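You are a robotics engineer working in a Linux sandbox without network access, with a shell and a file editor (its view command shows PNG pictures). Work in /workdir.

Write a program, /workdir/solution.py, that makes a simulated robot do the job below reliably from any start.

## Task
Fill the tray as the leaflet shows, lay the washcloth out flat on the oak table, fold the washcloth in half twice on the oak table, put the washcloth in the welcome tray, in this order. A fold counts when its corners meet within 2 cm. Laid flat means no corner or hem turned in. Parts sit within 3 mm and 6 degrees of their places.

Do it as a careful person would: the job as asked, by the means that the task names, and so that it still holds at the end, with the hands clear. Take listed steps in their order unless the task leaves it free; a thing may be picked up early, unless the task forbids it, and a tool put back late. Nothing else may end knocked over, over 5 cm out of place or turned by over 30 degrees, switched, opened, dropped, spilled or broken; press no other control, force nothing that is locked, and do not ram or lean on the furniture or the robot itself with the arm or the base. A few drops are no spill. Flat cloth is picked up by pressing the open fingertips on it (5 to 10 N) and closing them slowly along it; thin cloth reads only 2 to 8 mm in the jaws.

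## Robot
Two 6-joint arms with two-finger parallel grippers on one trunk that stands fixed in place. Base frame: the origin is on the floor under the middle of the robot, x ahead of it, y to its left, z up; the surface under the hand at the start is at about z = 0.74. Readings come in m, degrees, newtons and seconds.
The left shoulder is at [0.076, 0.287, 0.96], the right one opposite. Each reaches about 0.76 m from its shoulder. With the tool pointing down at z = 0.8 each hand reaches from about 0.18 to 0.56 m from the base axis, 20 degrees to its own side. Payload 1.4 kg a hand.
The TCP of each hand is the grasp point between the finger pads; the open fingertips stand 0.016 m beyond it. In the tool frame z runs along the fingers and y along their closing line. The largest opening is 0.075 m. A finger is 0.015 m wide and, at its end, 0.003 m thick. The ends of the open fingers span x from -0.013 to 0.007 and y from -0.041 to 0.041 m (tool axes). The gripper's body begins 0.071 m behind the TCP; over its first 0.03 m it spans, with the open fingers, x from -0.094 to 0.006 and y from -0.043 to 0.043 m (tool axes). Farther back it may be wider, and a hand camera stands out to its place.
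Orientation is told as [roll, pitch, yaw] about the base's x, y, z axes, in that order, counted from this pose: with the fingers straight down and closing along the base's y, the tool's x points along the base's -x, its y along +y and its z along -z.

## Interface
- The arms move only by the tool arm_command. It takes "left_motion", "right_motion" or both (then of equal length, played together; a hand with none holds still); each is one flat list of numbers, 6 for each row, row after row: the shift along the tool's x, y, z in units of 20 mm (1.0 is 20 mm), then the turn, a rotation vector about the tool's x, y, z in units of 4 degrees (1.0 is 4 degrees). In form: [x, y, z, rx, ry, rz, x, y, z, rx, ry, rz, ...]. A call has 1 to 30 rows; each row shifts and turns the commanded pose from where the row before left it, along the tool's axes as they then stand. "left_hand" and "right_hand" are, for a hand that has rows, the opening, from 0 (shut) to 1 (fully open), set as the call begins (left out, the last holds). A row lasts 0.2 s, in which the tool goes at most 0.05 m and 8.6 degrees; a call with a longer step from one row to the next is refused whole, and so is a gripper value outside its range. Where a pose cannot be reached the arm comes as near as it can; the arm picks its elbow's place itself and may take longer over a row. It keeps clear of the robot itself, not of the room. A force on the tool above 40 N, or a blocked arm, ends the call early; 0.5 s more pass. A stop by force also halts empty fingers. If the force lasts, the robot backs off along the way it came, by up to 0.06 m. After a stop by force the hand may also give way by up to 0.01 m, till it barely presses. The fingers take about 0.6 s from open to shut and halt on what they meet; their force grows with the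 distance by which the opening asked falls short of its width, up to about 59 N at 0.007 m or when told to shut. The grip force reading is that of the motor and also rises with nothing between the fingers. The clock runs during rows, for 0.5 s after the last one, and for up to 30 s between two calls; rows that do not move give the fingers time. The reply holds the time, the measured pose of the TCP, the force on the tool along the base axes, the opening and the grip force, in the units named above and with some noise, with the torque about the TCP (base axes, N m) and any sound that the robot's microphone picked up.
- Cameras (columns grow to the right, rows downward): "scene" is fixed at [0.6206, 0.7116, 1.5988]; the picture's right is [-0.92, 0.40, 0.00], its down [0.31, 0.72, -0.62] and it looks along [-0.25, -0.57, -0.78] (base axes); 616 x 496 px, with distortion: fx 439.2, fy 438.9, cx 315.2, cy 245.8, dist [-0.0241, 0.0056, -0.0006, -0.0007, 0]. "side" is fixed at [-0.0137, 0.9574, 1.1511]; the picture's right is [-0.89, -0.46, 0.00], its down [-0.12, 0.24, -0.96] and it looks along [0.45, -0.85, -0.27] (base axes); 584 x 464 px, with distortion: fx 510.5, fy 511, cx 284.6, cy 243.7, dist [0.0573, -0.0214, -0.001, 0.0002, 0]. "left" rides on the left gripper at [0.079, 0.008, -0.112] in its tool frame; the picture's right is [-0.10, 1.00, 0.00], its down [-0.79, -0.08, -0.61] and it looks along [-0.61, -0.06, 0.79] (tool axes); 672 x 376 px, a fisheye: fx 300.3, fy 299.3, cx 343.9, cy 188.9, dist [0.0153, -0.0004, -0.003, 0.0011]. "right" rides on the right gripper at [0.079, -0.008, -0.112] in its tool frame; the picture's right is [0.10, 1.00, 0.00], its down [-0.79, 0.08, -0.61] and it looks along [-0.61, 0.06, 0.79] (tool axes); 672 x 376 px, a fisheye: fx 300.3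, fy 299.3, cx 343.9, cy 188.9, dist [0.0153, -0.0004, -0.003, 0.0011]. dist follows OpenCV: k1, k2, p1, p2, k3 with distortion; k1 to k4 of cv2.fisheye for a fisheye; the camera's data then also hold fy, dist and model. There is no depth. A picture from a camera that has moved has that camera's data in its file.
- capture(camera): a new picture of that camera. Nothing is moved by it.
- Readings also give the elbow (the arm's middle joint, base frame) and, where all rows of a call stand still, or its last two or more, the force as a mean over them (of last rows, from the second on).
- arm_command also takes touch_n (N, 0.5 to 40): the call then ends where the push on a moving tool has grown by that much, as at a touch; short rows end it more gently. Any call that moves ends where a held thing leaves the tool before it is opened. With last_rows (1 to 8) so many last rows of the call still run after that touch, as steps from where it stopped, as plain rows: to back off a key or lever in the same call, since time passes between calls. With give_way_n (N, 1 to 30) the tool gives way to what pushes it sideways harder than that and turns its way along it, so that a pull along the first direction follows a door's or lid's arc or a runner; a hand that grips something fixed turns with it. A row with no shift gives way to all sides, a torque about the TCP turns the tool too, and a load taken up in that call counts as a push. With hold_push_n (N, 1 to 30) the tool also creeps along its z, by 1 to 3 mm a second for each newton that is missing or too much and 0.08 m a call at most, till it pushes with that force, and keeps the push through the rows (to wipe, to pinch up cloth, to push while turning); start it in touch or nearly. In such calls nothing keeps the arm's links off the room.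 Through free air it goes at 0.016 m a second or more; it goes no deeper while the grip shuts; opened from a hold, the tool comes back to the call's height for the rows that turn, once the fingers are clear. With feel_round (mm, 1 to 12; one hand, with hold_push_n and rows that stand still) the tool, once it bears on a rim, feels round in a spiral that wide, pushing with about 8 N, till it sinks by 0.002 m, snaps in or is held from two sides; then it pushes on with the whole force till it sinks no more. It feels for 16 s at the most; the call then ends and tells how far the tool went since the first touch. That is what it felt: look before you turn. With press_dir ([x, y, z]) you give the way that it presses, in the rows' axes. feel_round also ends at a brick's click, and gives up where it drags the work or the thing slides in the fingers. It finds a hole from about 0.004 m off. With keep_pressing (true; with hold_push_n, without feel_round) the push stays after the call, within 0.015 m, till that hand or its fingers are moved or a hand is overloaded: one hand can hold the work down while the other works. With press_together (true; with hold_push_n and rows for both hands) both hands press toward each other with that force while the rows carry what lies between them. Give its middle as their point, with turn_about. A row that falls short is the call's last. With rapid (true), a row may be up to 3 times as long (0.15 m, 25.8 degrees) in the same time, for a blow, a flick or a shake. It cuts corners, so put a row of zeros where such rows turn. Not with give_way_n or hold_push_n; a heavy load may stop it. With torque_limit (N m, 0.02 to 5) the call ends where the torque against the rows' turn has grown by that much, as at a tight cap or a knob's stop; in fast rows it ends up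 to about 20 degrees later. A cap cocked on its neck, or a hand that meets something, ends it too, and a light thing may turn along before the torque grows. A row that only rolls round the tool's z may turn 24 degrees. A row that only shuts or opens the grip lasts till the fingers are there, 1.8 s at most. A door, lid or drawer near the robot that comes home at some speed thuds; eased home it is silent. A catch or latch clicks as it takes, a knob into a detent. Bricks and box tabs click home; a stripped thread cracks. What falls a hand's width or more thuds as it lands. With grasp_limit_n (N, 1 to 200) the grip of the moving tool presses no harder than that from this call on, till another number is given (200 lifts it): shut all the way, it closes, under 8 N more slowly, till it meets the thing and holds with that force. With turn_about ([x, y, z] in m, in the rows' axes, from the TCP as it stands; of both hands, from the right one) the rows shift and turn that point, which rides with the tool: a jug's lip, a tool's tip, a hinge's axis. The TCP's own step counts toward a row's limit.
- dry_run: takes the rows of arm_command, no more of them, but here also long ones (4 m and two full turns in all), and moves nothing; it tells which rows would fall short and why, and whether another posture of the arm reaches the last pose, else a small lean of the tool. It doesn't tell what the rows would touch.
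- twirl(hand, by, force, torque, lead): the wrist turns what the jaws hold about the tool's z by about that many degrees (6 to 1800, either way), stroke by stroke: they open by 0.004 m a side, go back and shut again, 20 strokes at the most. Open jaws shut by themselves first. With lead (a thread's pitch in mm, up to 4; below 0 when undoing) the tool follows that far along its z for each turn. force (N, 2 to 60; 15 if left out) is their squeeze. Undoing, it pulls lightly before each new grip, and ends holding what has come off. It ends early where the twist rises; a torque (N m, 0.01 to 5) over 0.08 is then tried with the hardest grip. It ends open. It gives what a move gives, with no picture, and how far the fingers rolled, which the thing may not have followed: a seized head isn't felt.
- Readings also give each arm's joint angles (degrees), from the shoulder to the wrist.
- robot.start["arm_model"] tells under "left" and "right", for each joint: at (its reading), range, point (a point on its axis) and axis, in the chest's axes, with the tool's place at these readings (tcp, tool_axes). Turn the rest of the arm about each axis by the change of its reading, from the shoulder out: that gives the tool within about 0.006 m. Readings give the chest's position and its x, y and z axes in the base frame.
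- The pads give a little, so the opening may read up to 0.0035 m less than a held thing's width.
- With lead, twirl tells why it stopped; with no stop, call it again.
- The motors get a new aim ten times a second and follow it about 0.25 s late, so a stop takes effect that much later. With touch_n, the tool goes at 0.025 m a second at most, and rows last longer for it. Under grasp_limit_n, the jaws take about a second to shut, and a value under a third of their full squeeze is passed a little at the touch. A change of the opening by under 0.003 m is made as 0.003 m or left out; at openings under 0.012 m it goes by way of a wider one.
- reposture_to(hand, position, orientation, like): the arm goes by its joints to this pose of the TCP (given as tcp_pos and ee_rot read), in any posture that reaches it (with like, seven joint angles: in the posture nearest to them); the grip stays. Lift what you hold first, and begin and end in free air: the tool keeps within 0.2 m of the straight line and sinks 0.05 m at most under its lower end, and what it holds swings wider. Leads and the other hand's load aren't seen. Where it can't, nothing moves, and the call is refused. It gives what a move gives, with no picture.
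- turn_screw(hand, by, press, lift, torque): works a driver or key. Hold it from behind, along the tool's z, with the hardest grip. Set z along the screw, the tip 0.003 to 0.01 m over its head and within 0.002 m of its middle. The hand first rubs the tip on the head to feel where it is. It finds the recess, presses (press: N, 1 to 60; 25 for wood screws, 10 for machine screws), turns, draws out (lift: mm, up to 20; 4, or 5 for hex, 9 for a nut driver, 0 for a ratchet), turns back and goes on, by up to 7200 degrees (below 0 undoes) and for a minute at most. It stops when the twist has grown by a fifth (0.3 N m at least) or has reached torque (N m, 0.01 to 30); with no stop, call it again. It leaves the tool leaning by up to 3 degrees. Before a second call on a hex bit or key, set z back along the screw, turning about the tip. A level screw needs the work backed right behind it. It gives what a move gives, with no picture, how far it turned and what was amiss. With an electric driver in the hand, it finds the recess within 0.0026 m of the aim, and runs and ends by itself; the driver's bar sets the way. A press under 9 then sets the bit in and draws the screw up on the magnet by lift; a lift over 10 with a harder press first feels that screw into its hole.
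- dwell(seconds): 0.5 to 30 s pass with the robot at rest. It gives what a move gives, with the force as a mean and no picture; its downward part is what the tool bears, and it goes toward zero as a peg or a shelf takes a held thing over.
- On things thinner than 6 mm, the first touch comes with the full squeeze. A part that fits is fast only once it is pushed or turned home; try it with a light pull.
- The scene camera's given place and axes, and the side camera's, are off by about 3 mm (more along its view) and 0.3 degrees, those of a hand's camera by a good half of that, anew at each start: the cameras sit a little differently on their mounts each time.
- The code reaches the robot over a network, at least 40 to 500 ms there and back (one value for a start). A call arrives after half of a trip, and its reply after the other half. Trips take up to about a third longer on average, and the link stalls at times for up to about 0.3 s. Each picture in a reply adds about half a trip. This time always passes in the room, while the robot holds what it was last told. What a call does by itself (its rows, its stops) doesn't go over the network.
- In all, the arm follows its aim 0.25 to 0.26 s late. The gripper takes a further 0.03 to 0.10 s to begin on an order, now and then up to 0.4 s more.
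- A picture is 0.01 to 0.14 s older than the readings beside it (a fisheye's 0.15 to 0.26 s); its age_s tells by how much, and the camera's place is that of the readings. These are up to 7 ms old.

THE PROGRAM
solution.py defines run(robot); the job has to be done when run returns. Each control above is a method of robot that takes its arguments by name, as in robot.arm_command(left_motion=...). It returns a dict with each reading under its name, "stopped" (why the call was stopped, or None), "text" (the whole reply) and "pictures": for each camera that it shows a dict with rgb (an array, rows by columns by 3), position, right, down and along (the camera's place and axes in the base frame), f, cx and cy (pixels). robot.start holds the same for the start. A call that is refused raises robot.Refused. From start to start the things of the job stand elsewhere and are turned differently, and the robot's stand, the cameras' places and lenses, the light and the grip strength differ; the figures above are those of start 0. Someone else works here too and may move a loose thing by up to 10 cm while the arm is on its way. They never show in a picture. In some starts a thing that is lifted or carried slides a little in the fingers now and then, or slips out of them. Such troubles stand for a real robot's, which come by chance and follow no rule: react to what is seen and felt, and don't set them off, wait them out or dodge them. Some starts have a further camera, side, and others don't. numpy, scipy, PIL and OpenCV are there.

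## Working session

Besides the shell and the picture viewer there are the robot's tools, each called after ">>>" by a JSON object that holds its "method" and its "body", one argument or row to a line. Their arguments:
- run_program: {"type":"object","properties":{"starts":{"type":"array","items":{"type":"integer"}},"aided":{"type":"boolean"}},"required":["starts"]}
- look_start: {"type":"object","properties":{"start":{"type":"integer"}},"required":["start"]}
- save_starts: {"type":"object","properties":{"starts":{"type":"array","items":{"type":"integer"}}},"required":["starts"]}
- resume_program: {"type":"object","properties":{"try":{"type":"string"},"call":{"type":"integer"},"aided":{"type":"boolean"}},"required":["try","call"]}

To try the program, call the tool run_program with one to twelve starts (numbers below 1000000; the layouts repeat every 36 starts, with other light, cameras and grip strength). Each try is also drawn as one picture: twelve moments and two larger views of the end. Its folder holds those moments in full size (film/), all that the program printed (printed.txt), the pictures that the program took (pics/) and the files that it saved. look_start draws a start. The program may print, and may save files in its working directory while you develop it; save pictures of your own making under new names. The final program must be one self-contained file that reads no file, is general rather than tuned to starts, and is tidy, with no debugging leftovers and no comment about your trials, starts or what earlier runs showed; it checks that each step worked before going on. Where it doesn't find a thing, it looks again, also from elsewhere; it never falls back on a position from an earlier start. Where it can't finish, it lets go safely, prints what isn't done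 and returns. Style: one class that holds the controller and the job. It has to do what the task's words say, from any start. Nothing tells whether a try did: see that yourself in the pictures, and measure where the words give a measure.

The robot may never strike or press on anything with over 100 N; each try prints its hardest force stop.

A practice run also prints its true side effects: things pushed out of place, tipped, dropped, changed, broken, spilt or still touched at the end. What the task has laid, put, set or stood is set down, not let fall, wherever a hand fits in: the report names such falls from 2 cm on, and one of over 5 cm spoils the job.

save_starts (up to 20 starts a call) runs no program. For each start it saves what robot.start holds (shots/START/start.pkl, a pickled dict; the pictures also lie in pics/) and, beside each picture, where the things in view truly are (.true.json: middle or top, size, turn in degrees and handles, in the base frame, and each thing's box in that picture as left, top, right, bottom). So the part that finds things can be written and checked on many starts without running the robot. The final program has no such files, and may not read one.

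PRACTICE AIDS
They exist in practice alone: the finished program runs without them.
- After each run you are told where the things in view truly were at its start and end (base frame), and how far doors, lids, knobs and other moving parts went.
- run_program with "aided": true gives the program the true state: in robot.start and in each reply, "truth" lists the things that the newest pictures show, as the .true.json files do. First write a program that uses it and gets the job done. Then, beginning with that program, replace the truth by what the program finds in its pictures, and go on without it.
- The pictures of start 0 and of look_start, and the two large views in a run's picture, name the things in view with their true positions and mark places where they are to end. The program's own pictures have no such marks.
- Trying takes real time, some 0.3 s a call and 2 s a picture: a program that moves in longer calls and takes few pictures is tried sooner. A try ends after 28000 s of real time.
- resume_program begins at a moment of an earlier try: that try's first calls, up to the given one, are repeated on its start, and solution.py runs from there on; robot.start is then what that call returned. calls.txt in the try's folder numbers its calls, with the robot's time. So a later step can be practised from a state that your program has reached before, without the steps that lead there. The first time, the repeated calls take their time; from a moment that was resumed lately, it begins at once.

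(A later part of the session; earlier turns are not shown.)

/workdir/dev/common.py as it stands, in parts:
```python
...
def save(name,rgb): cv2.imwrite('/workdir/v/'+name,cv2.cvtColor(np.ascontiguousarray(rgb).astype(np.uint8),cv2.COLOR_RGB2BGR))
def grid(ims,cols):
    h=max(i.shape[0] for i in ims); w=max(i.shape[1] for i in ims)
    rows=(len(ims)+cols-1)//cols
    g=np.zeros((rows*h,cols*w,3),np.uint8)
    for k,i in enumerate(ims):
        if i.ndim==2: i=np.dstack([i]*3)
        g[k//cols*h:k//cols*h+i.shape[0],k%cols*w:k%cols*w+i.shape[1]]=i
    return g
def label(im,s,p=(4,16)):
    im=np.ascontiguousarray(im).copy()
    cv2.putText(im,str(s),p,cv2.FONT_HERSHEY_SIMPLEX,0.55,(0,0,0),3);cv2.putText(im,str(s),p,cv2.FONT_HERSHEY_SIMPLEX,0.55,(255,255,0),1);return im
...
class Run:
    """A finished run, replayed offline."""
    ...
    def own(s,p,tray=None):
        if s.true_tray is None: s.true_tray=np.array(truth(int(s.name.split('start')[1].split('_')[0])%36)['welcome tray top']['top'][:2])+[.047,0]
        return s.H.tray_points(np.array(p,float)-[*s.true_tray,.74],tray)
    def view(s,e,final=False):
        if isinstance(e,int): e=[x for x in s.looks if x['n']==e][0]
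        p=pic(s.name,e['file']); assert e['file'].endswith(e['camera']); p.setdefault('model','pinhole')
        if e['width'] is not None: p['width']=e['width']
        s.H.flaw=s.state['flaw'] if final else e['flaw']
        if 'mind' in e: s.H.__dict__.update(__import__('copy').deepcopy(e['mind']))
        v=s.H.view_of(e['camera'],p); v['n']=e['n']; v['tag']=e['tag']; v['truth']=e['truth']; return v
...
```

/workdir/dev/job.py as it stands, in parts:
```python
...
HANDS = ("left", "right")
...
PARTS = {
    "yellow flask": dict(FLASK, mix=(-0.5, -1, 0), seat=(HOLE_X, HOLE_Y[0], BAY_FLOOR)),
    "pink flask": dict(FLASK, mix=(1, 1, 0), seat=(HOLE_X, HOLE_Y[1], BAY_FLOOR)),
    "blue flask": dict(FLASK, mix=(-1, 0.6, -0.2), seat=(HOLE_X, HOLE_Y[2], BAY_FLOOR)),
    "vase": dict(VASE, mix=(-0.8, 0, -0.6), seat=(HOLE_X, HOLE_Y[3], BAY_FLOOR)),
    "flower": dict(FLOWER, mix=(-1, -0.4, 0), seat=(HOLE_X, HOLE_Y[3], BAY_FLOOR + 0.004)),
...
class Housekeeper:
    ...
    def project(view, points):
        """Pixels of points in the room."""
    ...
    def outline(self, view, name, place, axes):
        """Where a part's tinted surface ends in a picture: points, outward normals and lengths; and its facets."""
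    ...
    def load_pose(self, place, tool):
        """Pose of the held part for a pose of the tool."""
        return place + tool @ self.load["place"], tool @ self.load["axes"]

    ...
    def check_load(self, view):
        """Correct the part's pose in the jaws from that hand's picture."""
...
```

```bash
cd /workdir/dev; cat src/g_parts.py
```

```text
    # ------------------------------------------------------------------ keeping track of the parts

    def note(self, name, place, axes):
        """Remember where a part rests."""
        balls = PARTS[name]["balls"]
        posts = [(x, y, r, z + r) for (x, y, z), r in zip(place + balls[:, :3] @ axes.T, balls[:, 3])]
        self.things[name] = dict(place=place, axes=axes, posts=posts)

    def middle(self, name):
        thing = self.things[name]
        return thing["place"] + thing["axes"] @ PARTS[name]["balls"][:, :3].mean(0)

    def surroundings(self):
        """Patches of the table round the tray."""
        return [self.patch(self.tray_points([x, y, 0]), half, TABLE + 0.02) for x, y, half in (
            (0.02, 0.27, (0.13, 0.15)), (0.2, 0.27, (0.11, 0.15)), (0.22, 0.05, (0.09, 0.15)),
            (0.17, -0.13, (0.14, 0.09)), (-0.06, -0.16, (0.14, 0.06)))]

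    def survey(self, views):
        """Look round the tray and note all parts that can be made out."""
        views = views + [self.observe(HANDS, patch, 0.3, 15) for patch in self.surroundings()]
        views = [view for view in views if view is not None]
        for name in PARTS:
            found = self.find(views, name)
            if found and found[2] > SURE:
                self.note(name, *found[:2])

    def search(self, name):
        """Find a part anew, standing or fallen: first about where it was, then all round the tray."""
        last = self.things.pop(name, None)
        patches = [self.patch(last["place"], 0.11, TABLE + 0.02)] * 2 if last else []
        views = []
        for patch in patches + 2 * (self.surroundings() + [self.patch(self.tray, 0.14)]):
            views.append(self.observe(HANDS, patch, 0.28, 15, views))
            views = [view for view in views if view is not None]
            found = self.find(views, name, fallen=True)
            if found and found[2] > SURE / 2:
                closer = self.observe(HANDS, self.patch(found[0], 0.06, found[0][2] + 0.02), 0.22, 30, views)
                views += [closer] * (closer is not None)
                found = self.find(views, name, fallen=True)
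                if found and found[2] > SURE:
                    return self.note(name, *found[:2])
        raise RuntimeError(f"the {name} is not to be seen")

    def track(self, view, name, reach=12):
        """Correct a part's pose from a new picture; False if it is not about where it was."""
        thing = self.things[name]
        place, axes, match = self.fit_part([view], name, thing["place"], thing["axes"], self.resting(name, thing["axes"]),
                                           (reach, reach / 2, 4, 2.5, 2))
        if match > FAIR:
            self.note(name, spot(place, thing["place"][2]), turn(twist(axes @ thing["axes"].T) * UP) @ thing["axes"])
        return match > FAIR

    def track_tray(self, view, pivot, search=0.0):
        """Correct the tray's pose from a hand's picture, most exactly about a point of it; False if it does not match."""
        fit = self.fit_to_tray(view, search)
        if fit is None:
            return False
        change = view["axes"] @ fit["axes"].T
        found = view["place"] + change @ (self.tray_points(pivot) - fit["place"])
        yaw = self.tray[2] + twist(change)[2]
        self.tray = np.r_[(found - turn([0, 0, yaw]) @ pivot)[:2], yaw]
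        for name in self.seated:
            self.note(name, *self.seat(name))
        return True

    def refind_tray(self):
        """Look at the whole tray, which may have been moved."""
        views = []
        for _ in range(4):
            view = self.observe(HANDS, self.patch(self.tray, 0.17), 0.36, 15, views)
            if view is not None:
                views.append(view)
                if self.track_tray(view, np.zeros(3), 2):
                    return
                known, rough = self.tray, self.spot_tray(view)
                self.tray = known if rough is None else rough
                if self.track_tray(view, np.zeros(3), 4):
                    return
                self.tray = known
        raise RuntimeError("the tray cannot be made out")

    def seat(self, name):
        """The pose that a part is to have in the tray."""
        return self.tray_points(PARTS[name]["seat"]), turn([0, 0, self.tray[2] + np.pi / 2])

    # ------------------------------------------------------------------ planning grasps

    def grasps(self, name, final):
        """Tool places and axes with which a part can be taken as it rests, its widths, the openings, and costs.

        A flower is held by its head for the vase and by its stem to be laid elsewhere. Skewed jaws turn a part as they shut.
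        """
        part, place, axes = PARTS[name], self.things[name]["place"], self.things[name]["axes"]
        along, pitches = axes[:, 2], np.arange(-55, 46, 5)
        point, clear, options = place + part["grip"] * along, 0.003, []
        if part["square"]:
            points = place + part["mesh"].reshape(-1, 3) @ axes.T
            point, clear = spot(points.mean(0), points[:, 2].max() - 0.007), 0.012
            skews = [0] if final or name == "block" else (-22, -11, 0, 11, 22)
            for across, flip, skew in itertools.product(axes.T[abs(axes[2]) < 0.5], (90, -90), skews):
                opening = min(JAW, round(np.ptp(points @ toward(heading(across) + skew)) + 0.02, 3))
                options += [(point, facing(heading(across) + flip + skew, pitch), round(np.ptp(points @ across), 3), opening,
                             abs(skew) / 15) for pitch in pitches]
        else:
            width = 0.041 if name == "flower" else 0.03
            yaws = range(0, 360, 10) if along[2] > 0.9 else heading(along) + np.array([0] if final else [0, 180])
            cost = name == "flower" and not final
            options = [(point, facing(yaw, pitch), width, width + 0.02, cost) for yaw in yaws for pitch in pitches]
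        if name == "flower" and along[2] < 0.9 and not final:
            clear = 0.001
            for at, flip, pitch, roll in itertools.product((0.014, 0.024, 0.045), (0, 180), pitches[:-5], range(-45, 46, 15)):
                tool = turn(np.radians(roll) * along) @ facing(heading(along) + flip, pitch)
                rim = 0.022 * unit(along * (tool[:, 2] @ along) - tool[:, 2])
                x, _, z = (((0.063 - at) * along + np.array([0 * rim, rim])) @ tool).T
                if (x > 0.012).all() or (x < 0.8 * z - 0.02).all():
                    options += [(place + at * along, turn(np.radians(skew) * UP) @ tool, 0.005, 0.024 - abs(roll) / 15000,
                                 abs(roll) / 35 + abs(skew) / 30) for skew in range(-30, 31, 15)]
        points, tools, widths, openings, costs = (np.array(column) for column in zip(*options))
        tips = (tools[:, 2, :1] * FINGER[:4, 0] + tools[:, 2, 2:] * FINGER[:4, 2]).min(1) - abs(tools[:, 2, 1]) * (openings / 2 + 0.003)
        back = np.clip((self.floor(self.middle(name)) + clear - points[:, 2] - tips) / -tools[:, 2, 2], 0, None)
        costs = costs + np.where(back < 0.012 + 0.003 * part["square"], 60 * back, np.inf)
        costs += abs(np.degrees(np.arcsin(tools[:, 2, 0])) + 25) / 60 * (along[2] > 0.9 or not final)
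        return points - back[:, None] * tools[..., 2], tools, widths, openings, costs

    @staticmethod
    def retreat(tools):
        """The direction in which a tool comes to a grasp and leaves it."""
        return unit(0.35 * UP - tools[..., 2])

    def strain(self, hand, places, tools, opening, skip):
        """Cost of tool poses at the table, with the way there and up; infinite where they cannot be had."""
        shifts = np.stack([0 * places, 0.025 * self.retreat(tools), 0.05 * self.retreat(tools), 0 * places + 0.04 * UP])
        q = self.joints_for(hand, places + shifts, np.broadcast_to(tools, (4,) + tools.shape))
        slack = self.slack(hand, q).min(0)
        cost = np.where(slack > 2.5, 1.5 * ramp(slack, 14, 2) ** 2 + (q[0, :, 4] - np.pi / 2) ** 2 + 0.1 * abs(q[0, :, 5]), np.inf)
        for width in np.unique(opening[np.isfinite(cost)]):
            some = np.isfinite(cost) & (opening == width)
            room = self.room(hand, q[:3, some], width, [*skip, "arm"], low=True).min(0)
            cost[some] += np.where(room > 0.001, 2 * ramp(room, 0.015, 0) ** 2, np.inf)
        return cost + 2 * ramp(tools[:, 2, 0], -0.7, -0.92)

    def plan(self, name, targets, hands=HANDS, final=False):
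        """The easiest grasp that takes a part to one of these (place, axes, cost); None if none does."""
        place, axes = self.things[name]["place"], self.things[name]["axes"]
        places, tools, widths, openings, costs = self.grasps(name, final)
        ends, turns, extras = (np.array(column) for column in zip(*targets))
        changes, best = turns @ axes.T, dict(cost=np.inf)
        for hand in hands:
            taking = costs + self.strain(hand, places, tools, openings, [name])
            good = np.argsort(taking)[:min(250, np.isfinite(taking).sum())]
            if len(good):
                g, t = (index.ravel() for index in np.meshgrid(good, np.arange(len(targets))))
                there = ends[t] + (changes[t] @ (places[g] - place)[..., None])[..., 0]
                then = changes[t] @ tools[g]
                total = taking[g] + extras[t] + self.strain(hand, there, then, widths[g] + 2 * RELEASE,
                                                            [name] + ["vase"] * (name == "flower" and final))
                if final:
                    total += ramp(abs(wrap(heading(then[:, :, 1].T) - 110)), 20, 120) * 4 + 4 * ramp(then[:, 2, 0], -0.25, 0.1)
                k = total.argmin()
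                if total[k] < best["cost"]:
                    best = dict(cost=total[k], final=final, name=name, hand=hand, width=widths[g[k]], opening=openings[g[k]],
                                offset=(places[g[k]] - place) @ axes, tool=axes.T @ tools[g[k]], place=ends[t[k]], axes=turns[t[k]], then=then[k])
        return best if "hand" in best else None

    @staticmethod
    def turned(name, axes):
        """All axes of a part that count as the same as these."""
        if name == "soap":
            return [axes * signs for signs in ((1, 1, 1), (-1, -1, 1), (1, -1, -1), (-1, 1, -1))]
        return [axes @ turn(np.radians(yaw) * UP) for yaw in range(0, 360, 10)]

    def plan_to_seat(self, name):
        place, axes = self.seat(name)
        flip = 0.024 * UP
        return self.plan(name, [(place + flip * (option[2, 2] < 0), option, 0) for option in self.turned(name, axes)], final=True)

    def plan_to_bay(self, name):
        """A plan that lays a part in the tray's bay, as near as can be to the way in which it is best taken for its seat."""
        part, now = PARTS[name], self.things[name]["axes"]
        local = part["mesh"].reshape(-1, 3)
        targets = []
        for x, y in itertools.product((-0.09, -0.045), (-0.045, 0.045, -0.155)):
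            middle = self.tray_points([x, y, BAY_FLOOR * (y > -0.1)])
            if self.gap(middle, [name]) < 0.045:
                continue
            out = heading(middle - self.arm["right"]["base"])
            for axes, yaw in itertools.product([now] + [np.eye(3)] * int(name != "flower" and now[2, 2] < 0.9), range(0, 360, 15)):
                axes = turn(np.radians(yaw) * UP) @ axes
                standing = abs(axes[2, 2]) > 0.9
                lengthwise = axes[:, 0 if part["square"] else 2]
                cost = abs(wrap(heading(lengthwise) - out - 90, 180)) / 15 * (lengthwise[2] < 0.9)
                cost += 3 * (not standing and name != "flower") + 5 * size(middle[:2] - self.arm["right"]["base"][:2]) + 3 * (y < -0.1)
                points = local @ axes.T
                targets.append((middle - spot((points.max(0) + points.min(0)) / 2, points[:, 2].min()), axes, cost))
        return self.plan(name, targets) if targets else None

    # ------------------------------------------------------------------ taking and setting down

    def clear_pose(self, hand, place, axes, way=UP, below=0.0):
        """The first pose along a way from this one in which the hand and its load are above the clutter."""
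        for far in np.arange(0.05, 0.3, 0.01):
            there = place + far * way
            if there[2] - max(below, 0.03) > TABLE + CLUTTER + 0.005:
                tool = self.eased(hand, there, axes, JAW)
                if self.room(hand, self.joints_for(hand, there, tool), JAW, ["arm"]) > 0.01:
                    return there, tool
        raise RuntimeError(f"no room over the table for the {hand} hand")

    def take(self, plan):
        """Grasp and lift a part as planned; False, with the hand clear again, if it is not where it was thought to be."""
        name, hand = plan["name"], plan["hand"]

        def grasp():
            thing = self.things[name]
            return thing["place"] + thing["axes"] @ plan["offset"], thing["axes"] @ plan["tool"]

        planned, tool = grasp()
        way = self.retreat(tool)
        self.park(OTHER[hand])
        self.travel(hand, self.joints_for(hand, *self.clear_pose(hand, planned, tool, way)), plan["opening"])
        if not self.track(self.look(hand), name) or size(grasp()[0] - planned) > 0.015:
            return False
        place, tool = grasp()
        self.steer(hand, [(place + 0.045 * way, tool)], 0.02)
        if not self.track(self.look(hand), name) or size(grasp()[0] - planned) > 0.015:
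            self.rise(hand)
            return False
        place, tool = grasp()
        self.steer(hand, [(place + 0.01 * way, tool), (place, tool)], 0.015)
        self.settle(hand, place, tool, 0.0015, 2)
        self.hold_still([hand], 2, 0.0, grasp_limit_n=8 if name == "flower" else 25)
        self.track(self.look(hand), name)
        place, tool = self.pose(hand)
        thing = self.things[name]
        self.load = dict(name=name, hand=hand, width=self.width(hand), place=(thing["place"] - place) @ tool, axes=tool.T @ thing["axes"])
        self.busy.add(hand)
        if not max(plan["width"] - 0.008, 0.001) < self.width(hand) < plan["width"] + 0.007:
            raise RuntimeError(f"the jaws missed the {name}")
        place, tool = self.goal(hand)
        self.steer(hand, [(place + 0.035 * UP, tool)], 0.012)
        self.steer(hand, [self.clear_pose(hand, place, tool, below=self.hang())], 0.02)
        del self.things[name]
        return True

    def load_pose(self, place, tool):
        """Pose of the held part for a pose of the tool."""
        return place + tool @ self.load["place"], tool @ self.load["axes"]

    def hang(self):
        """How far the held part reaches from the TCP."""
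        return size(self.load["place"]) + 0.01

    def check_load(self, view):
        """Correct the part's pose in the jaws from that hand's picture."""
        load, (place, tool) = self.load, view["tool"]
        leeway = np.kron(np.eye(2), tool) * [0.005, 0.001, 0.005, 0.02, 0.12, 0.02]
        found, axes, match = self.fit_part([view], load["name"], *self.load_pose(place, tool), leeway, (20, 12, 6, 4, 2.5, 2))
        if match < FAIR or self.width(load["hand"]) < load["width"] / 2:
            raise RuntimeError(f"the {load['name']} has slipped")
        load["place"], load["axes"] = (found - place) @ tool, tool.T @ axes

    def tool_for(self, place, axes, tool):
        """The tool pose near these tool axes that gives the held part this pose; a round part keeps its spin."""
        held = tool @ self.load["axes"]
        if PARTS[self.load["name"]]["square"]:
            tool = axes @ self.load["axes"].T
        else:
            tool = turn(np.cross(held[:, 2], axes[:, 2])) @ tool
        return place - tool @ self.load["place"], tool

    def carry(self, plan):
        """Bring the held part over its target, and see that it is still in the jaws."""
        hand = plan["hand"]
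        place, tool = self.tool_for(plan["place"], plan["axes"], plan["then"])
        self.travel(hand, self.joints_for(hand, *self.clear_pose(hand, place, tool, below=self.hang())), step=0.03, below=self.hang())
        view = self.look(hand)
        self.check_load(view)
        return view

    def release(self):
        """Open the jaws a little and take the hand away from what it held."""
        hand, name, width = self.load["hand"], self.load["name"], self.width(self.load["hand"])
        place, tool = self.pose(hand)
        self.note(name, *self.load_pose(place, tool))
        self.load = None
        self.busy.discard(hand)
        self.steer(hand, [(place + 0.3 * (self.goal(hand)[0] - place), tool)])
        self.hold_still([hand], 1, width + 2 * RELEASE + 0.001)
        self.steer(hand, [(self.goal(hand)[0] + 0.045 * self.retreat(tool), tool)], 0.012)
        view = self.look(hand)
        self.rise(hand)
        return view

    def rise(self, hand):
        """Take an empty hand above the clutter."""
        if self.room(hand, self.joints(hand), skip=["arm"]) < 0.005:
            place, tool = self.goal(hand)
            self.steer(hand, [self.clear_pose(hand, place - 0.03 * UP, tool)])

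    def set_down(self, plan):
        """Stand or lay the held part on a level face."""
        hand, name = plan["hand"], plan["name"]
        self.carry(plan)
        place, tool = self.tool_for(plan["place"], plan["axes"], plan["then"])
        self.steer(hand, [(place + 0.035 * UP, tool)], 0.025)
        self.steer(hand, [(place + 0.006 * UP, tool)], 0.012)
        self.settle(hand, place + 0.006 * UP, tool, 0.002, 2)
        self.steer(hand, [(self.goal(hand)[0] - (self.pose(hand)[0][2] - place[2] + 0.002) * UP, tool)], 0.004)
        view = self.release()
        self.note(name, spot(self.things[name]["place"], plan["place"][2]), plan["axes"])
        self.track(view, name)

    def insert(self, plan):
        """Lower the held part into its seat, trying a little nearer and farther if it lands on the rim."""
        hand, name = plan["hand"], plan["name"]
        seat = np.array(PARTS[name]["seat"])
        rim = spot(seat, 0.054 if name == "flower" else TRAY_TOP)
        spin, flip = turn([0, 0, -self.tray[2]]) @ plan["axes"], plan["place"][2] - TABLE - seat[2]

        def tool_at(local):
            return self.tool_for(self.tray_points(local) + flip * UP, turn([0, 0, self.tray[2]]) @ spin, plan["then"])

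        self.carry(plan)
        known = self.tray
        if not self.track_tray(self.look(hand), rim, 2) or size(self.tray - known) > 0.02:
            self.refind_tray()
        self.steer(hand, [tool_at(rim + 0.025 * UP)], 0.02)
        for nearer in (0.001, 0.004, -0.002, 0.002, 0.007, -0.005):
            view = self.look(hand)
            self.check_load(view)
            self.track_tray(view, rim)
            place, tool = tool_at(rim + 0.004 * UP)
            place -= nearer * (name != "flower" or nearer != 0.001) * unit(spot(-tool[:, 0], 0))
            self.steer(hand, [(place, tool)], 0.012)
            self.settle(hand, place, tool)
            self.steer(hand, [(self.goal(hand)[0] - (self.pose(hand)[0][2] - place[2] + 0.013) * UP, tool)], 0.004, rest=1)
            view = self.look(hand)
            self.check_load(view)
            depth = tool_at(rim)[0][2] - self.pose(hand)[0][2]
            self.say("insert", name, nearer, "depth", depth, "at", (self.tray_local(self.load_pose(*self.pose(hand))[0]) - rim) * 1000)
            if depth > 0.0035:
                break
            self.steer(hand, [(place + 0.005 * UP, tool)], 0.012)
        else:
            raise RuntimeError(f"the {name} does not go into its place")
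        for _ in range(3):
            left = self.pose(hand)[0][2] - tool_at(seat)[0][2]
            if left < 0.0012:
                break
            self.steer(hand, [(self.goal(hand)[0] - (left + 0.002) * UP, tool)], 0.005)
        self.say("left", self.pose(hand)[0][2] - tool_at(seat)[0][2])
        return self.release()

    def sits(self, view, name):
        """Whether a picture shows a part in its seat."""
        place, axes = self.seat(name)
        found, axes, match = self.fit_part([view], name, place, axes, self.resting(name, axes, 0.001, 0.004), (14, 8, 4, 2.5, 2))
        self.say("sits", name, match, (found - place) * 1000, np.degrees(np.arccos(axes[2, 2])))
        return match > FAIR and size(found - place) < 0.004 and axes[2, 2] > np.cos(np.radians(6))

    def recover(self):
        """After a mishap: lower whatever is still held until it rests, let go, and clear the table."""
        if self.load:
            hand = self.load["hand"]
            if self.width(hand) > self.load["width"] / 2 and self.width(hand) > 0.001:
                place, tool = self.goal(hand)
                foot = self.load_pose(*self.pose(hand))[0]
                self.move(hand, place - max(foot[2] - TABLE + 0.003, 0.003) * UP, step=0.005, touch_n=8)
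            self.release()
        self.busy.clear()
        for hand in HANDS:
            self.rise(hand)

    def choose(self, name, earlier=()):
        """The next plan for a part: to its seat if that is easy once the earlier parts are seated, else to the bay."""
        things = dict(self.things)
        for other in earlier:
            self.note(other, *self.seat(other))
        direct = self.plan_to_seat(name)
        self.things = things
        if direct is not None and direct["cost"] < (5 if self.floor(self.middle(name)) > TABLE else 2.5):
            return direct
        return self.plan_to_bay(name) or direct

    def fill(self, name, earlier=()):
        """Get a part into its seat; while earlier parts are to come first, only to where they will not be in its way."""
        lost = name not in self.things
        for _ in range(9):
            try:
                if lost:
                    self.search(name)
                plan = self.choose(name, earlier)
                if earlier and (plan is None or plan["final"]):
                    return
                if plan is None:
                    raise RuntimeError(f"the {name} cannot be grasped")
                self.say("plan", name, plan["final"], plan["hand"], plan["cost"], "pitch", np.degrees(np.arcsin(plan["then"][2, 0])), "yaw", heading(-plan["then"][:, 0]))
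                lost = not self.take(plan)
                if not lost and not plan["final"]:
                    self.set_down(plan)
                elif not lost:
                    if self.sits(self.insert(plan), name):
                        self.seated.append(name)
                        return self.note(name, *self.seat(name))
                    lost = True
            except RuntimeError as trouble:
                self.say(trouble)
                self.recover()
                lost = True
        if not earlier:
            raise RuntimeError(f"the {name} is not in its place")

    def fill_tray(self):
        order = [name for name in PARTS if "seat" in PARTS[name]]
        for k in range(len(order) - 1, 0, -1):
            self.fill(order[k], order[:k])
        for name in order:
            self.fill(name)
```

```bash
cd /workdir/runs; ls | tail -8; cat 018_start0/notes.txt | cut -c1-170 | head -70; echo; cat 018_start5/notes.txt | cut -c1-170 | head -120
```

```text
012_start0
013_start0
014_start0
015_start0
016_start0
017_start0
018_start0
018_start5
[37 t=88] found ['yellow flask', 'pink flask', 'blue flask', 'vase', 'flower', 'soap', 'block']
[37 t=88] plan flower False right 2.45 pitch -25 yaw -76.52
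[39 t=97]   track flower True [ 0.3 -2.2  0. ] err [ 0.9 -1.  -0.2]
[41 t=99]   track flower True [-0.1  2.2  0. ] err [ 0.7  1.2 -0.2]
[45 t=106]   track flower True [1.5 1.  0. ] err [ 2.5  2.  -1.2]
[49 t=114]   load [ 0.1 -0.1 -1. ] [-0.   1.  -0.1] w 5.6
[57 t=124]   track flower True [-1.7  2.4  0. ] err [ 0.3 -1.7  0.1]
[57 t=124] plan yellow flask True right 0.004235 pitch -25.04 yaw 19.41
[59 t=130]   track yellow flask True [-0.5 -0.5  0. ] err [-0.1  0.3  0.1]
[61 t=132]   track yellow flask True [ 0.5 -0.   0. ] err [0.3 0.3 0.1]
[66 t=139]   track yellow flask True [ 0.9 -0.3  0. ] err [ 1.2 -1.   0.1]
[70 t=145]   load [ 0.9 -0.3  4.5] [ 0.2  5.7 -0.1] w 28.8
[73 t=147]   load [-0.2 -0.1  1.1] [ 0.2  0.6 -0.1] w 28.8
[79 t=155]   load [-0.1  0.2  0.2] [-0.2 -0.   0.1] w 28.8
[79 t=155] insert yellow flask 0.001 depth 0.004034 at [ 1.0946  0.8261 -4.0451]
[80 t=157] left -0.002925
[85 t=162] sits yellow flask 0.7568 [-1.0256  0.9134  0.7829] 1.789
[85 t=162] plan pink flask True right 0.8529 pitch -20.12 yaw -0.8608
[87 t=167]   track pink flask True [-0.9 -1.7  0. ] err [-0.7 -0.7  0.1]
[89 t=169]   track pink flask True [-0.1 -0.3  0. ] err [-0.8 -1.   0.1]
[92 t=173]   track pink flask True [-1.7 -0.5  0. ] err [-0.5 -1.6  0.1]
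[95 t=178] the right arm was stopped on its way
[100 t=183] search pink flask
[104 t=192] the pink flask cannot be grasped
[104 t=192] search pink flask
[108 t=200] the pink flask cannot be grasped
[108 t=200] search pink flask
[112 t=213] the pink flask cannot be grasped
[112 t=213] search pink flask
[116 t=219] the pink flask cannot be grasped
[116 t=219] search pink flask
[120 t=225] the pink flask cannot be grasped
[120 t=225] search pink flask
[124 t=233] the pink flask cannot be grasped
[124 t=233] search pink flask
[128 t=239] the pink flask cannot be grasped
[128 t=239] search pink flask
[132 t=246] the pink flask cannot be grasped

[37 t=72] found ['yellow flask', 'pink flask', 'blue flask', 'vase', 'flower', 'soap']
[37 t=72] plan soap False right 2.739 pitch -40 yaw -3.863
[39 t=80]   track soap True [-2.1  1.6  0. ] err [-1.4  2.2 -0.3]
[41 t=82]   track soap True [-0.3 -2.   0. ] err [-1.8  0.2 -0.3]
[44 t=85]   track soap True [ 3.9 -0.4  0. ] err [ 3.1 -0.1 -0.3]
[48 t=91]   load [ 1.4 -0.9 -2.4] [ 0.1 -0.3 -0.8] w 51.3
[57 t=100]   track soap True [-1.9 -0.9  0. ] err [-2.7 -1.1  0. ]
[57 t=100] plan flower False left 3.111 pitch -40 yaw -73.62
[60 t=106]   track flower True [ 2.5 -1.8  0. ] err [ 2.7 -1.6  0.1]
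[62 t=108]   track flower True [-0.6  1.2  0. ] err [ 2.2 -0.4  0.1]
[66 t=113]   track flower False [0. 0. 0.] err [ 1.2  0.6 -0.9]
[70 t=120]   load [ 0.7 -1.9 -1.5] [-0.4  0.5 -0.7] w 5.3
[79 t=130]   track flower True [ 2.8 -4.4  0. ] err [ 2.1 -3.1  0.1]
[79 t=130] plan yellow flask True right 0.004644 pitch -24.94 yaw 10.29
[82 t=138]   track yellow flask True [1.2 1.3 0. ] err [1.4 0.4 0.2]
[84 t=140]   track yellow flask True [ 0.5 -0.   0. ] err [1.9 0.4 0.2]
[88 t=144]   track yellow flask True [-0.2 -0.6  0. ] err [ 1.8 -0.2  0.2]
[92 t=150]   load [-0.1  0.4  6.8] [ 0.3  5.5 -0.1] w 28.6
[95 t=152]   load [ 0.1 -0.1  0.3] [ 0.1  0.4 -0. ] w 28.6
[101 t=158]   load [-0.5  0.3 -0.1] [-0.3 -0.8  0.2] w 28.6
[101 t=158] insert yellow flask 0.001 depth 0.004177 at [ 0.3451  0.1878 -4.1003]
[102 t=159] left -0.0009256
[107 t=163] sits yellow flask 0.7796 [-0.5384  0.0367 -0.0352] 1.364
[107 t=163] plan pink flask True right 0.4774 pitch -25.1 yaw 0.07735
[109 t=166]   track pink flask True [1.4 1.7 0. ] err [ 3.2  1.2 -0. ]
[111 t=167]   track pink flask True [0.3 0.5 0. ] err [ 3.5  1.7 -0. ]
[115 t=172]   track pink flask True [ 0.3 -0.1  0. ] err [ 3.8  1.5 -0. ]
[119 t=177]   load [-0.2 -0.4  5.2] [ 0.2  4.9 -0.1] w 28.7
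[122 t=179]   load [ 0.6 -0.1  1.1] [ 0.1  1.8 -0.1] w 28.7
[126 t=183]   load [-1.9  0.4  1. ] [-0.2 -2.   0.1] w 28.7
[126 t=183] insert pink flask 0.001 depth 0.004734 at [ 1.595   1.267  -4.5097]
[127 t=185] left 9.934e-05
[132 t=189] sits pink flask 0.7893 [0.6744 0.6657 0.102 ] 0.4794
[132 t=189] plan blue flask True right 0.4683 pitch -24.99 yaw 0.3317
[134 t=192]   track blue flask True [ 1.8 -0.   0. ] err [ 1.9 -1.5  0.1]
[136 t=193]   track blue flask True [-0.   0.5  0. ] err [ 1.9 -1.   0.1]
[140 t=198]   track blue flask True [1.5 0.6 0. ] err [ 2.4 -0.4  0.1]
[144 t=204]   load [ 0.7 -0.2  6.5] [ 0.4  6.2 -0.3] w 28.7
[147 t=205]   load [ 0.6 -0.2  0.4] [ 0.1  1.4 -0.1] w 28.7
[154 t=212]   load [-1.7  0.1  0.9] [ 0. -2. -0.] w 28.7
[154 t=212] insert blue flask 0.001 depth 0.005006 at [ 1.9403 -0.1105 -4.6157]
[155 t=214] left -6.339e-05
[160 t=218] sits blue flask 0.7959 [ 0.3068 -0.5245  0.0458] 0.2202
[160 t=218] plan vase True right 0.5445 pitch -25.03 yaw -0.03949
[162 t=220]   track vase True [-0.3 -0.9  0. ] err [ 1.7  0.1 -0.4]
[164 t=221]   track vase True [1.  0.2 0. ] err [ 2.7  0.2 -0.4]
[168 t=226]   track vase True [-1.1 -0.5  0. ] err [ 1.6  0.7 -0.4]
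[172 t=231]   load [-0.   0.7 -0.6] [-0.1 -0.3  0.1] w 29.1
[175 t=233]   load [-0.9  0.5  0.6] [-0.1 -1.1  0. ] w 29.1
[182 t=240]   load [-4.1  0.1  4.1] [ 0.1 -2.3 -0. ] w 29.1
[182 t=240] insert vase 0.001 depth 0.002895 at [ 5.1756  0.7374 -2.7823]
[184 t=241]   load [ 0.5  0.  -0.4] [ 0.1  0.7 -0. ] w 29.1
[188 t=245]   load [0.6 0.1 6.4] [ 0.1 -2.1 -0. ] w 29.1
[188 t=245] insert vase 0.004 depth 0.008899 at [-1.6953 -0.1467 -8.7867]
[191 t=248] left 0.002191
[196 t=253] sits vase 0.5686 [-0.0327 -0.4561  6.4166] 1.353
[196 t=253] search vase
[200 t=262] the vase cannot be grasped
[200 t=262] search vase
[204 t=270] plan vase True right 1.82 pitch -50 yaw 10.12
[206 t=276]   track vase False [0. 0. 0.] err [-342.3   19.4  -18. ]
[206 t=276] search vase
[210 t=285] the vase cannot be grasped
[210 t=285] search vase
[214 t=296] plan vase False right 6.759 pitch 50 yaw -105
[216 t=299]   track vase True [ 0.9 -3.4  0. ] err [-1.  -1.7  4. ]
[218 t=301]   track vase True [-1.3  1.2  0. ] err [-2.5  0.8  4. ]
[223 t=306]   track vase True [-1.   5.4  0. ] err [-4.1  3.5  3. ]
[227 t=314]   load [-6.1 -1.4 -2.6] [ 0.3 -0.8  0.4] w 28.9
[236 t=323]   track vase False [0. 0. 0.] err [ -9.9 -23.8   9. ]
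[236 t=323] plan vase True right 0.6504 pitch -25 yaw -4.883
[238 t=327]   track vase False [0. 0. 0.] err [ -9.9 -23.8   9. ]
[238 t=327] search vase
[242 t=337] plan vase False right 8.621 pitch -20 yaw 68.92
[244 t=339]   track vase True [-0.3 -2.8  0. ] err [ 1.7 -3.3 -0.2]
[246 t=341]   track vase True [-0.7  0.5  0. ] err [ 0.7 -2.7 -0.2]
[250 t=346]   track vase True [-3.6 -3.5  0. ] err [-2.9 -6.6 -0.2]
[254 t=350]   load [-8.1 -2.2  6.9] [-0.5  6.6 -1. ] w 29.2
[262 t=358]   track vase True [-0.7 -6.7  0. ] err [ 1.7 -3.8  0. ]
[262 t=358] plan vase False right 7.626 pitch 49.98 yaw -105
[264 t=364]   track vase True [3.3 8.4 0. ] err [3.9 4.9 0. ]
[266 t=366]   track vase True [-2.6 -7.8  0. ] err [ 2.2 -3.2  0. ]
[271 t=372]   track vase False [0. 0. 0.] err [ 2.2 -3.2  0. ]
[275 t=378]   load [-0.4 -0.8  1.4] [ 0.4 -0.   0.5] w 29.1
[283 t=386]   track vase True [-0.6 -2.5  0. ] err [ 0.7 -2.8  0. ]
[283 t=386] plan vase True right 0.6509 pitch -25 yaw -4.883
[285 t=390]   track vase True [-1.1  4.1  0. ] err [-0.3  1.3  0. ]
[287 t=392]   track vase True [-1.   0.6  0. ] err [-1.4  1.9  0. ]
[291 t=396]   track vase True [-0.5 -0.7  0. ] err [-0.9  1.2  0. ]
[295 t=402]   load [-0.7 -0.4  0.6] [ 0.1 -1.9 -0.1] w 29.2
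[298 t=404]   load [-0.2  0.1 -0.2] [-0.  -0.7 -0. ] w 29.2
[303 t=408]   load [-2.7 -0.9  0.9] [ 0.2  0.8 -0.1] w 29.2
[303 t=408] insert vase 0.001 depth 0.006364 at [ 2.4424 -0.2229 -6.3843]
[304 t=410] left 0.0008386
[309 t=414] sits vase 0.7078 [ 0.2898 -1.145  -1.5502] 2.715
[309 t=414] plan flower True right 2.397 pitch -40.04 yaw 39.8
[311 t=418]   track flower True [1.2 1.6 0. ] err [ 2.2 -4.3  0.1]
[313 t=420]   track flower True [-1.1  3.1  0. ] err [ 1.3 -1.1  0.1]
[317 t=425]   track flower True [-0.4  1.2  0. ] err [ 2.   0.1 -0.9]
[321 t=434]   load [-3.6 -0.3 -0.4] [-0.1 -4.7  0. ] w 40.1
[324 t=435]   load [ 0.  -0.1 -0.5] [-0.  -1.1 -0. ] w 40.1
[329 t=440]   load [ 5.3 -0.2 -4.8] [-0.   6.3 -0. ] w 40.1
[329 t=440] insert flower 0.001 depth -0.0001922 at [ 1.0529 -1.0051  0.4887]
[331 t=441]   load [ 0.7 -0.2 -1.6] [ 0.1 -0.  -0.1] w 40.1
[337 t=447]   load [ 2.1 -0.3 -3.1] [ 0.1  1.1 -0.1] w 40.1
[337 t=447] insert flower 0.004 depth -0.00221 at [-2.1961 -5.3575  2.3036]
[339 t=449]   load [ 0.6 -0.2 -1.1] [ 0.1 -0.1 -0.1] w 40.1
[343 t=453]   load [ 3.  -0.5 -3.9] [ 0.2  2.3 -0.2] w 40.1
[343 t=453] insert flower -0.002 depth -0.001508 at [6.1518 0.1031 1.6553]
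[345 t=454]   load [ 0.1 -0.  -0.5] [-0.1 -1.4  0.1] w 40.1
[348 t=457]   load [ 3.1 -0.5 -4.7] [ 0.3  3.7 -0.3] w 40.1
[348 t=457] insert flower 0.002 depth -0.001793 at [-0.9754 -4.0966  2.3634]
[350 t=458]   load [ 0.3 -0.1 -0.9] [-0.  -0.4 -0. ] w 40.1
[353 t=460]   load [ 2.7 -0.8 -4. ] [ 0.4  3.5 -0.5] w 39.9
[353 t=460] insert flower 0.007 depth 0.0006226 at [-3.1254 -8.9872  0.0558]
[355 t=462]   load [ 0.2 -0.1 -0.7] [ 0.1 -0.2 -0.1] w 39.9
[360 t=467]   load [ 0.6 -0.3 -0.9] [ 0.1  1.1 -0.2] w 39.9
[360 t=467] insert flower -0.005 depth 0.0008546 at [ 8.3718  1.6984 -0.7591]
[361 t=468] the flower does not go into its place
[367 t=476] search flower
```

```bash
cd /workdir/dev; cat > t23.py <<'E'
from common import *
import sys
R=Run(sys.argv[1]); a,b=int(sys.argv[2]),int(sys.argv[3]); nm=sys.argv[4]
import job as jb
for e in R.log:
    if a<=e['n']<=b:
        r=e.get('reply',{}); t=(e.get('truth') or {}).get(nm)
        h='right' if len(sys.argv)<6 else sys.argv[5]
        p=e.get('pose',{}).get(h)
        s=f"{e['n']} {e['kind'][:4]} t={r.get('t',0):.1f} w={r.get(h+'_gripper_width',0)*1000:.1f} gf={r.get(h+'_grip_force',0)} F={r.get(h+'_ft_force')}"
        if p is not None: s+=f" P={p[0].round(4)} pit={np.degrees(np.arcsin(p[1][2,0])):.1f} aimz-={1000*(e['aim'][h][0][2]-r[h+'_tcp_pos'][2]):.1f}"
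        if t: s+=f" T={R.own(t['centre']).round(4)} tilt={t.get('tilt')}"
        if r.get('stopped'): s+=' STOP '+r['stopped']
        print(s)
E
python3 t23.py 018_start0 60 100 "monoi flask" | cut -c1-230 | head -28; python3 t23.py 018_start0 86 101 "lotion flask" | cut -c1-330
```

```text
60 arm_ t=131.7 w=50.4 gf=0.1 F=[-1.3, -0.1, 0.2] P=[ 0.401 -0.343  0.832] pit=-24.9 aimz-=-1.0 T=[ 0.416 -0.346  0.779] tilt=0
61 capt t=0.0 w=0.0 gf=0 F=None T=[ 0.416 -0.346  0.779] tilt=0
62 arm_ t=133.8 w=50.4 gf=0.1 F=[-1.4, 0.2, 0.3] P=[ 0.413 -0.344  0.786] pit=-24.5 aimz-=1.8 T=[ 0.416 -0.346  0.779] tilt=0
63 arm_ t=135.1 w=50.4 gf=0.0 F=[-0.9, -0.3, -0.9] P=[ 0.419 -0.345  0.788] pit=-25.1 aimz-=1.1 T=[ 0.416 -0.346  0.779] tilt=0
64 arm_ t=136.3 w=50.4 gf=0.0 F=[2.0, -0.7, -1.0] P=[ 0.419 -0.345  0.789] pit=-25.2 aimz-=0.3 T=[ 0.416 -0.346  0.779] tilt=0
65 arm_ t=138.7 w=28.8 gf=21.7 F=[-0.9, 1.0, 0.0] P=[ 0.417 -0.345  0.787] pit=-24.7 aimz-=2.0 T=[ 0.416 -0.345  0.779] tilt=0
66 capt t=0.0 w=0.0 gf=0 F=None T=[ 0.416 -0.345  0.779] tilt=0
67 arm_ t=140.6 w=28.8 gf=22.1 F=[-0.5, 0.0, -2.3] P=[ 0.414 -0.344  0.819] pit=-24.1 aimz-=5.3 T=[ 0.413 -0.345  0.811] tilt=1
68 arm_ t=142.2 w=28.8 gf=22.7 F=[-2.5, 0.7, -2.0] P=[ 0.414 -0.345  0.882] pit=-24.0 aimz-=7.4 T=[ 0.413 -0.345  0.874] tilt=1
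69 arm_ t=144.9 w=28.8 gf=22.5 F=[-3.2, -0.8, -0.3] P=[ 0.489 -0.11   0.894] pit=-24.7 aimz-=-0.8 T=[ 0.489 -0.111  0.886] tilt=0
70 capt t=0.0 w=0.0 gf=0 F=None T=[ 0.489 -0.111  0.886] tilt=0
71 capt t=0.0 w=0.0 gf=0 F=None T=[ 0.489 -0.111  0.886] tilt=0
72 arm_ t=147.4 w=28.8 gf=21.7 F=[2.8, 0.8, -0.2] P=[ 0.48  -0.115  0.834] pit=-29.5 aimz-=4.7 T=[ 0.479 -0.116  0.825] tilt=5
73 capt t=0.0 w=0.0 gf=0 F=None T=[ 0.479 -0.116  0.825] tilt=5
74 arm_ t=149.2 w=28.8 gf=22.4 F=[1.9, 1.0, -0.1] P=[ 0.481 -0.116  0.819] pit=-30.7 aimz-=-0.8 T=[ 0.481 -0.116  0.811] tilt=6
75 arm_ t=150.4 w=28.8 gf=22.4 F=[-1.1, -0.1, -0.6] P=[ 0.48  -0.115  0.816] pit=-30.4 aimz-=1.5 T=[ 0.48  -0.116  0.808] tilt=6
76 arm_ t=151.7 w=28.8 gf=22.1 F=[-3.7, -0.6, 0.1] P=[ 0.482 -0.115  0.817] pit=-30.6 aimz-=1.9 T=[ 0.482 -0.115  0.809] tilt=6
77 arm_ t=152.9 w=28.8 gf=21.8 F=[-0.9, -0.4, -0.3] P=[ 0.483 -0.115  0.818] pit=-30.6 aimz-=1.9 T=[ 0.483 -0.115  0.81 ] tilt=6
78 arm_ t=154.7 w=28.8 gf=21.9 F=[-0.1, 0.7, 0.8] P=[ 0.485 -0.114  0.81 ] pit=-30.9 aimz-=-3.3 T=[ 0.485 -0.114  0.802] tilt=6
79 capt t=0.0 w=0.0 gf=0 F=None T=[ 0.485 -0.114  0.801] tilt=7
80 arm_ t=156.6 w=28.8 gf=21.4 F=[0.4, -0.2, 0.1] P=[ 0.487 -0.112  0.795] pit=-31.5 aimz-=-2.5 T=[ 0.487 -0.113  0.787] tilt=7
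81 arm_ t=157.7 w=28.8 gf=21.8 F=[0.1, -0.7, 0.8] P=[ 0.487 -0.112  0.794] pit=-31.8 aimz-=0.1 T=[ 0.487 -0.113  0.786] tilt=7
82 arm_ t=158.9 w=37.6 gf=0.0 F=[0.8, 1.0, -0.2] P=[ 0.487 -0.112  0.794] pit=-31.7 aimz-=0.2 T=[ 0.492 -0.111  0.785] tilt=0
83 arm_ t=160.5 w=37.6 gf=0.0 F=[0.1, -0.4, -0.5] P=[ 0.47  -0.118  0.831] pit=-31.5 aimz-=4.7 T=[ 0.492 -0.111  0.785] tilt=0
84 capt t=0.0 w=0.0 gf=0 F=None T=[ 0.492 -0.111  0.785] tilt=0
85 arm_ t=162.2 w=37.6 gf=0.1 F=[2.5, 1.1, -1.7] P=[ 0.468 -0.12   0.859] pit=-31.1 aimz-=6.5 T=[ 0.492 -0.111  0.785] tilt=0
86 arm_ t=166.9 w=49.6 gf=0.1 F=[-1.7, 0.1, 0.5] P=[ 0.247 -0.33   0.863] pit=-19.8 aimz-=2.5 T=[ 0.492 -0.111  0.785] tilt=0
87 capt t=0.0 w=0.0 gf=0 F=None T=[ 0.492 -0.111  0.785] tilt=0
86 arm_ t=166.9 w=49.6 gf=0.1 F=[-1.7, 0.1, 0.5] P=[ 0.247 -0.33   0.863] pit=-19.8 aimz-=2.5 T=[ 0.247 -0.352  0.779] tilt=0
87 capt t=0.0 w=0.0 gf=0 F=None T=[ 0.247 -0.352  0.779] tilt=0
88 arm_ t=168.7 w=49.6 gf=0.1 F=[2.0, 0.6, 0.8] P=[ 0.247 -0.34   0.831] pit=-19.9 aimz-=0.2 T=[ 0.247 -0.352  0.779] tilt=0
89 capt t=0.0 w=0.0 gf=0 F=None T=[ 0.247 -0.352  0.779] tilt=0
90 arm_ t=170.8 w=49.6 gf=0.0 F=[-0.8, 0.9, 0.9] P=[ 0.246 -0.354  0.787] pit=-20.0 aimz-=1.6 T=[ 0.247 -0.352  0.779] tilt=0
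91 arm_ t=173.0 w=28.8 gf=22.6 F=[1.6, -0.2, 0.3] P=[ 0.245 -0.354  0.785] pit=-20.0 aimz-=2.7 T=[ 0.245 -0.352  0.779] tilt=0
92 capt t=0.0 w=0.0 gf=0 F=None T=[ 0.245 -0.352  0.779] tilt=0
93 arm_ t=174.9 w=28.8 gf=22.5 F=[0.3, -0.2, -2.3] P=[ 0.243 -0.353  0.82 ] pit=-20.0 aimz-=3.2 T=[ 0.243 -0.352  0.813] tilt=0
94 arm_ t=176.6 w=28.8 gf=0.1 F=[0.5, -0.1, -1.0] P=[ 0.243 -0.353  0.883] pit=-20.0 aimz-=5.6 T=[ 0.243 -0.352  0.816] tilt=1
95 arm_ t=177.9 w=0.0 gf=39.5 F=[1.5, 0.3, 0.0] P=[ 0.25  -0.351  0.886] pit=-19.7 aimz-=0.0 T=[ 0.196 -0.34   0.755] tilt=90 STOP stopped in row 1 (right hand): the held thing left the tool; the commanded pose is now the measured one
96 arm_ t=178.9 w=0.0 gf=39.8 F=[0.3, -0.3, 0.7] P=[ 0.25  -0.351  0.886] pit=-19.7 aimz-=0.1 T=[ 0.196 -0.34   0.755] tilt=90
97 arm_ t=180.2 w=10.0 gf=0.0 F=[0.3, -0.3, 0.6] P=[ 0.25  -0.351  0.886] pit=-19.7 aimz-=0.1 T=[ 0.196 -0.34   0.755] tilt=90
98 arm_ t=181.8 w=10.0 gf=0.1 F=[-0.3, -0.2, -0.9] P=[ 0.25  -0.34   0.928] pit=-19.5 aimz-=1.5 T=[ 0.196 -0.34   0.755] tilt=90
99 capt t=0.0 w=0.0 gf=0 F=None T=[ 0.196 -0.34   0.755] tilt=90
100 arm_ t=183.3 w=10.0 gf=0.2 F=[-0.7, -0.3, -1.4] P=[ 0.249 -0.339  0.948] pit=-19.5 aimz-=1.6 T=[ 0.196 -0.34   0.755] tilt=90
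101 arm_ t=188.8 w=74.8 gf=0.1 F=[0.4, 0.0, 1.2] P=[ 0.239 -0.315  0.973] pit=14.4 aimz-=-2.0 T=[ 0.196 -0.34   0.755] tilt=90
```

```bash
cd /workdir/dev; cat > t24.py <<'E'
from common import *
import sys, job as jb
from job import *
NAMES = {'yellow flask': 'monoi flask', 'pink flask': 'lotion flask', 'blue flask': 'bath salts flask', 'vase': 'bud vase', 'flower': 'tiare flower', 'soap': 'guest soap', 'block': 'flower block'}
def overlay(H,v,name,poses,k=3,half=(75,100)):
    c=H.project(v,poses[0][0]+poses[0][1]@PARTS[name]['balls'][:,:3].mean(0)).astype(int)
    x0=int(np.clip(c[0]-half[0],0,672-2*half[0])); y0=int(np.clip(c[1]-half[1],0,376-2*half[1]))
    im=cv2.resize(v['rgb'][y0:y0+2*half[1],x0:x0+2*half[0]],None,fx=k,fy=k,interpolation=cv2.INTER_CUBIC)
    for (p,a),col in zip(poses,[(255,0,0),(0,255,0),(0,0,255)]):
        pts,n,l=H.outline(v,name,p,a)[:3]
        for q in H.project(v,pts[l>0]): cv2.circle(im,(int((q[0]-x0+.5)*k),int((q[1]-y0+.5)*k)),1,col,-1)
    return label(im,v['n'])
if __name__=='__main__':
  ims=[]
  for a in sys.argv[1:]:
    run,ns=a.split(':'); R=Run(run); H=R.H
    for n in ns.split(','):
        v=R.view(int(n)); H.now={h+'_gripper_width':v['width'] for h in HANDS}
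        name=H.load['name']; before=H.load_pose(*v['tool'])
        try: H.check_load(v)
        except RuntimeError as e: print(e)
        ims.append(overlay(H,v,name,[before,H.load_pose(*v['tool'])]))
  save('a.png',grid(ims,4))
E
python3 t24.py 018_start0:70 018_start5:92,119,144
```

```text
(no output)
```

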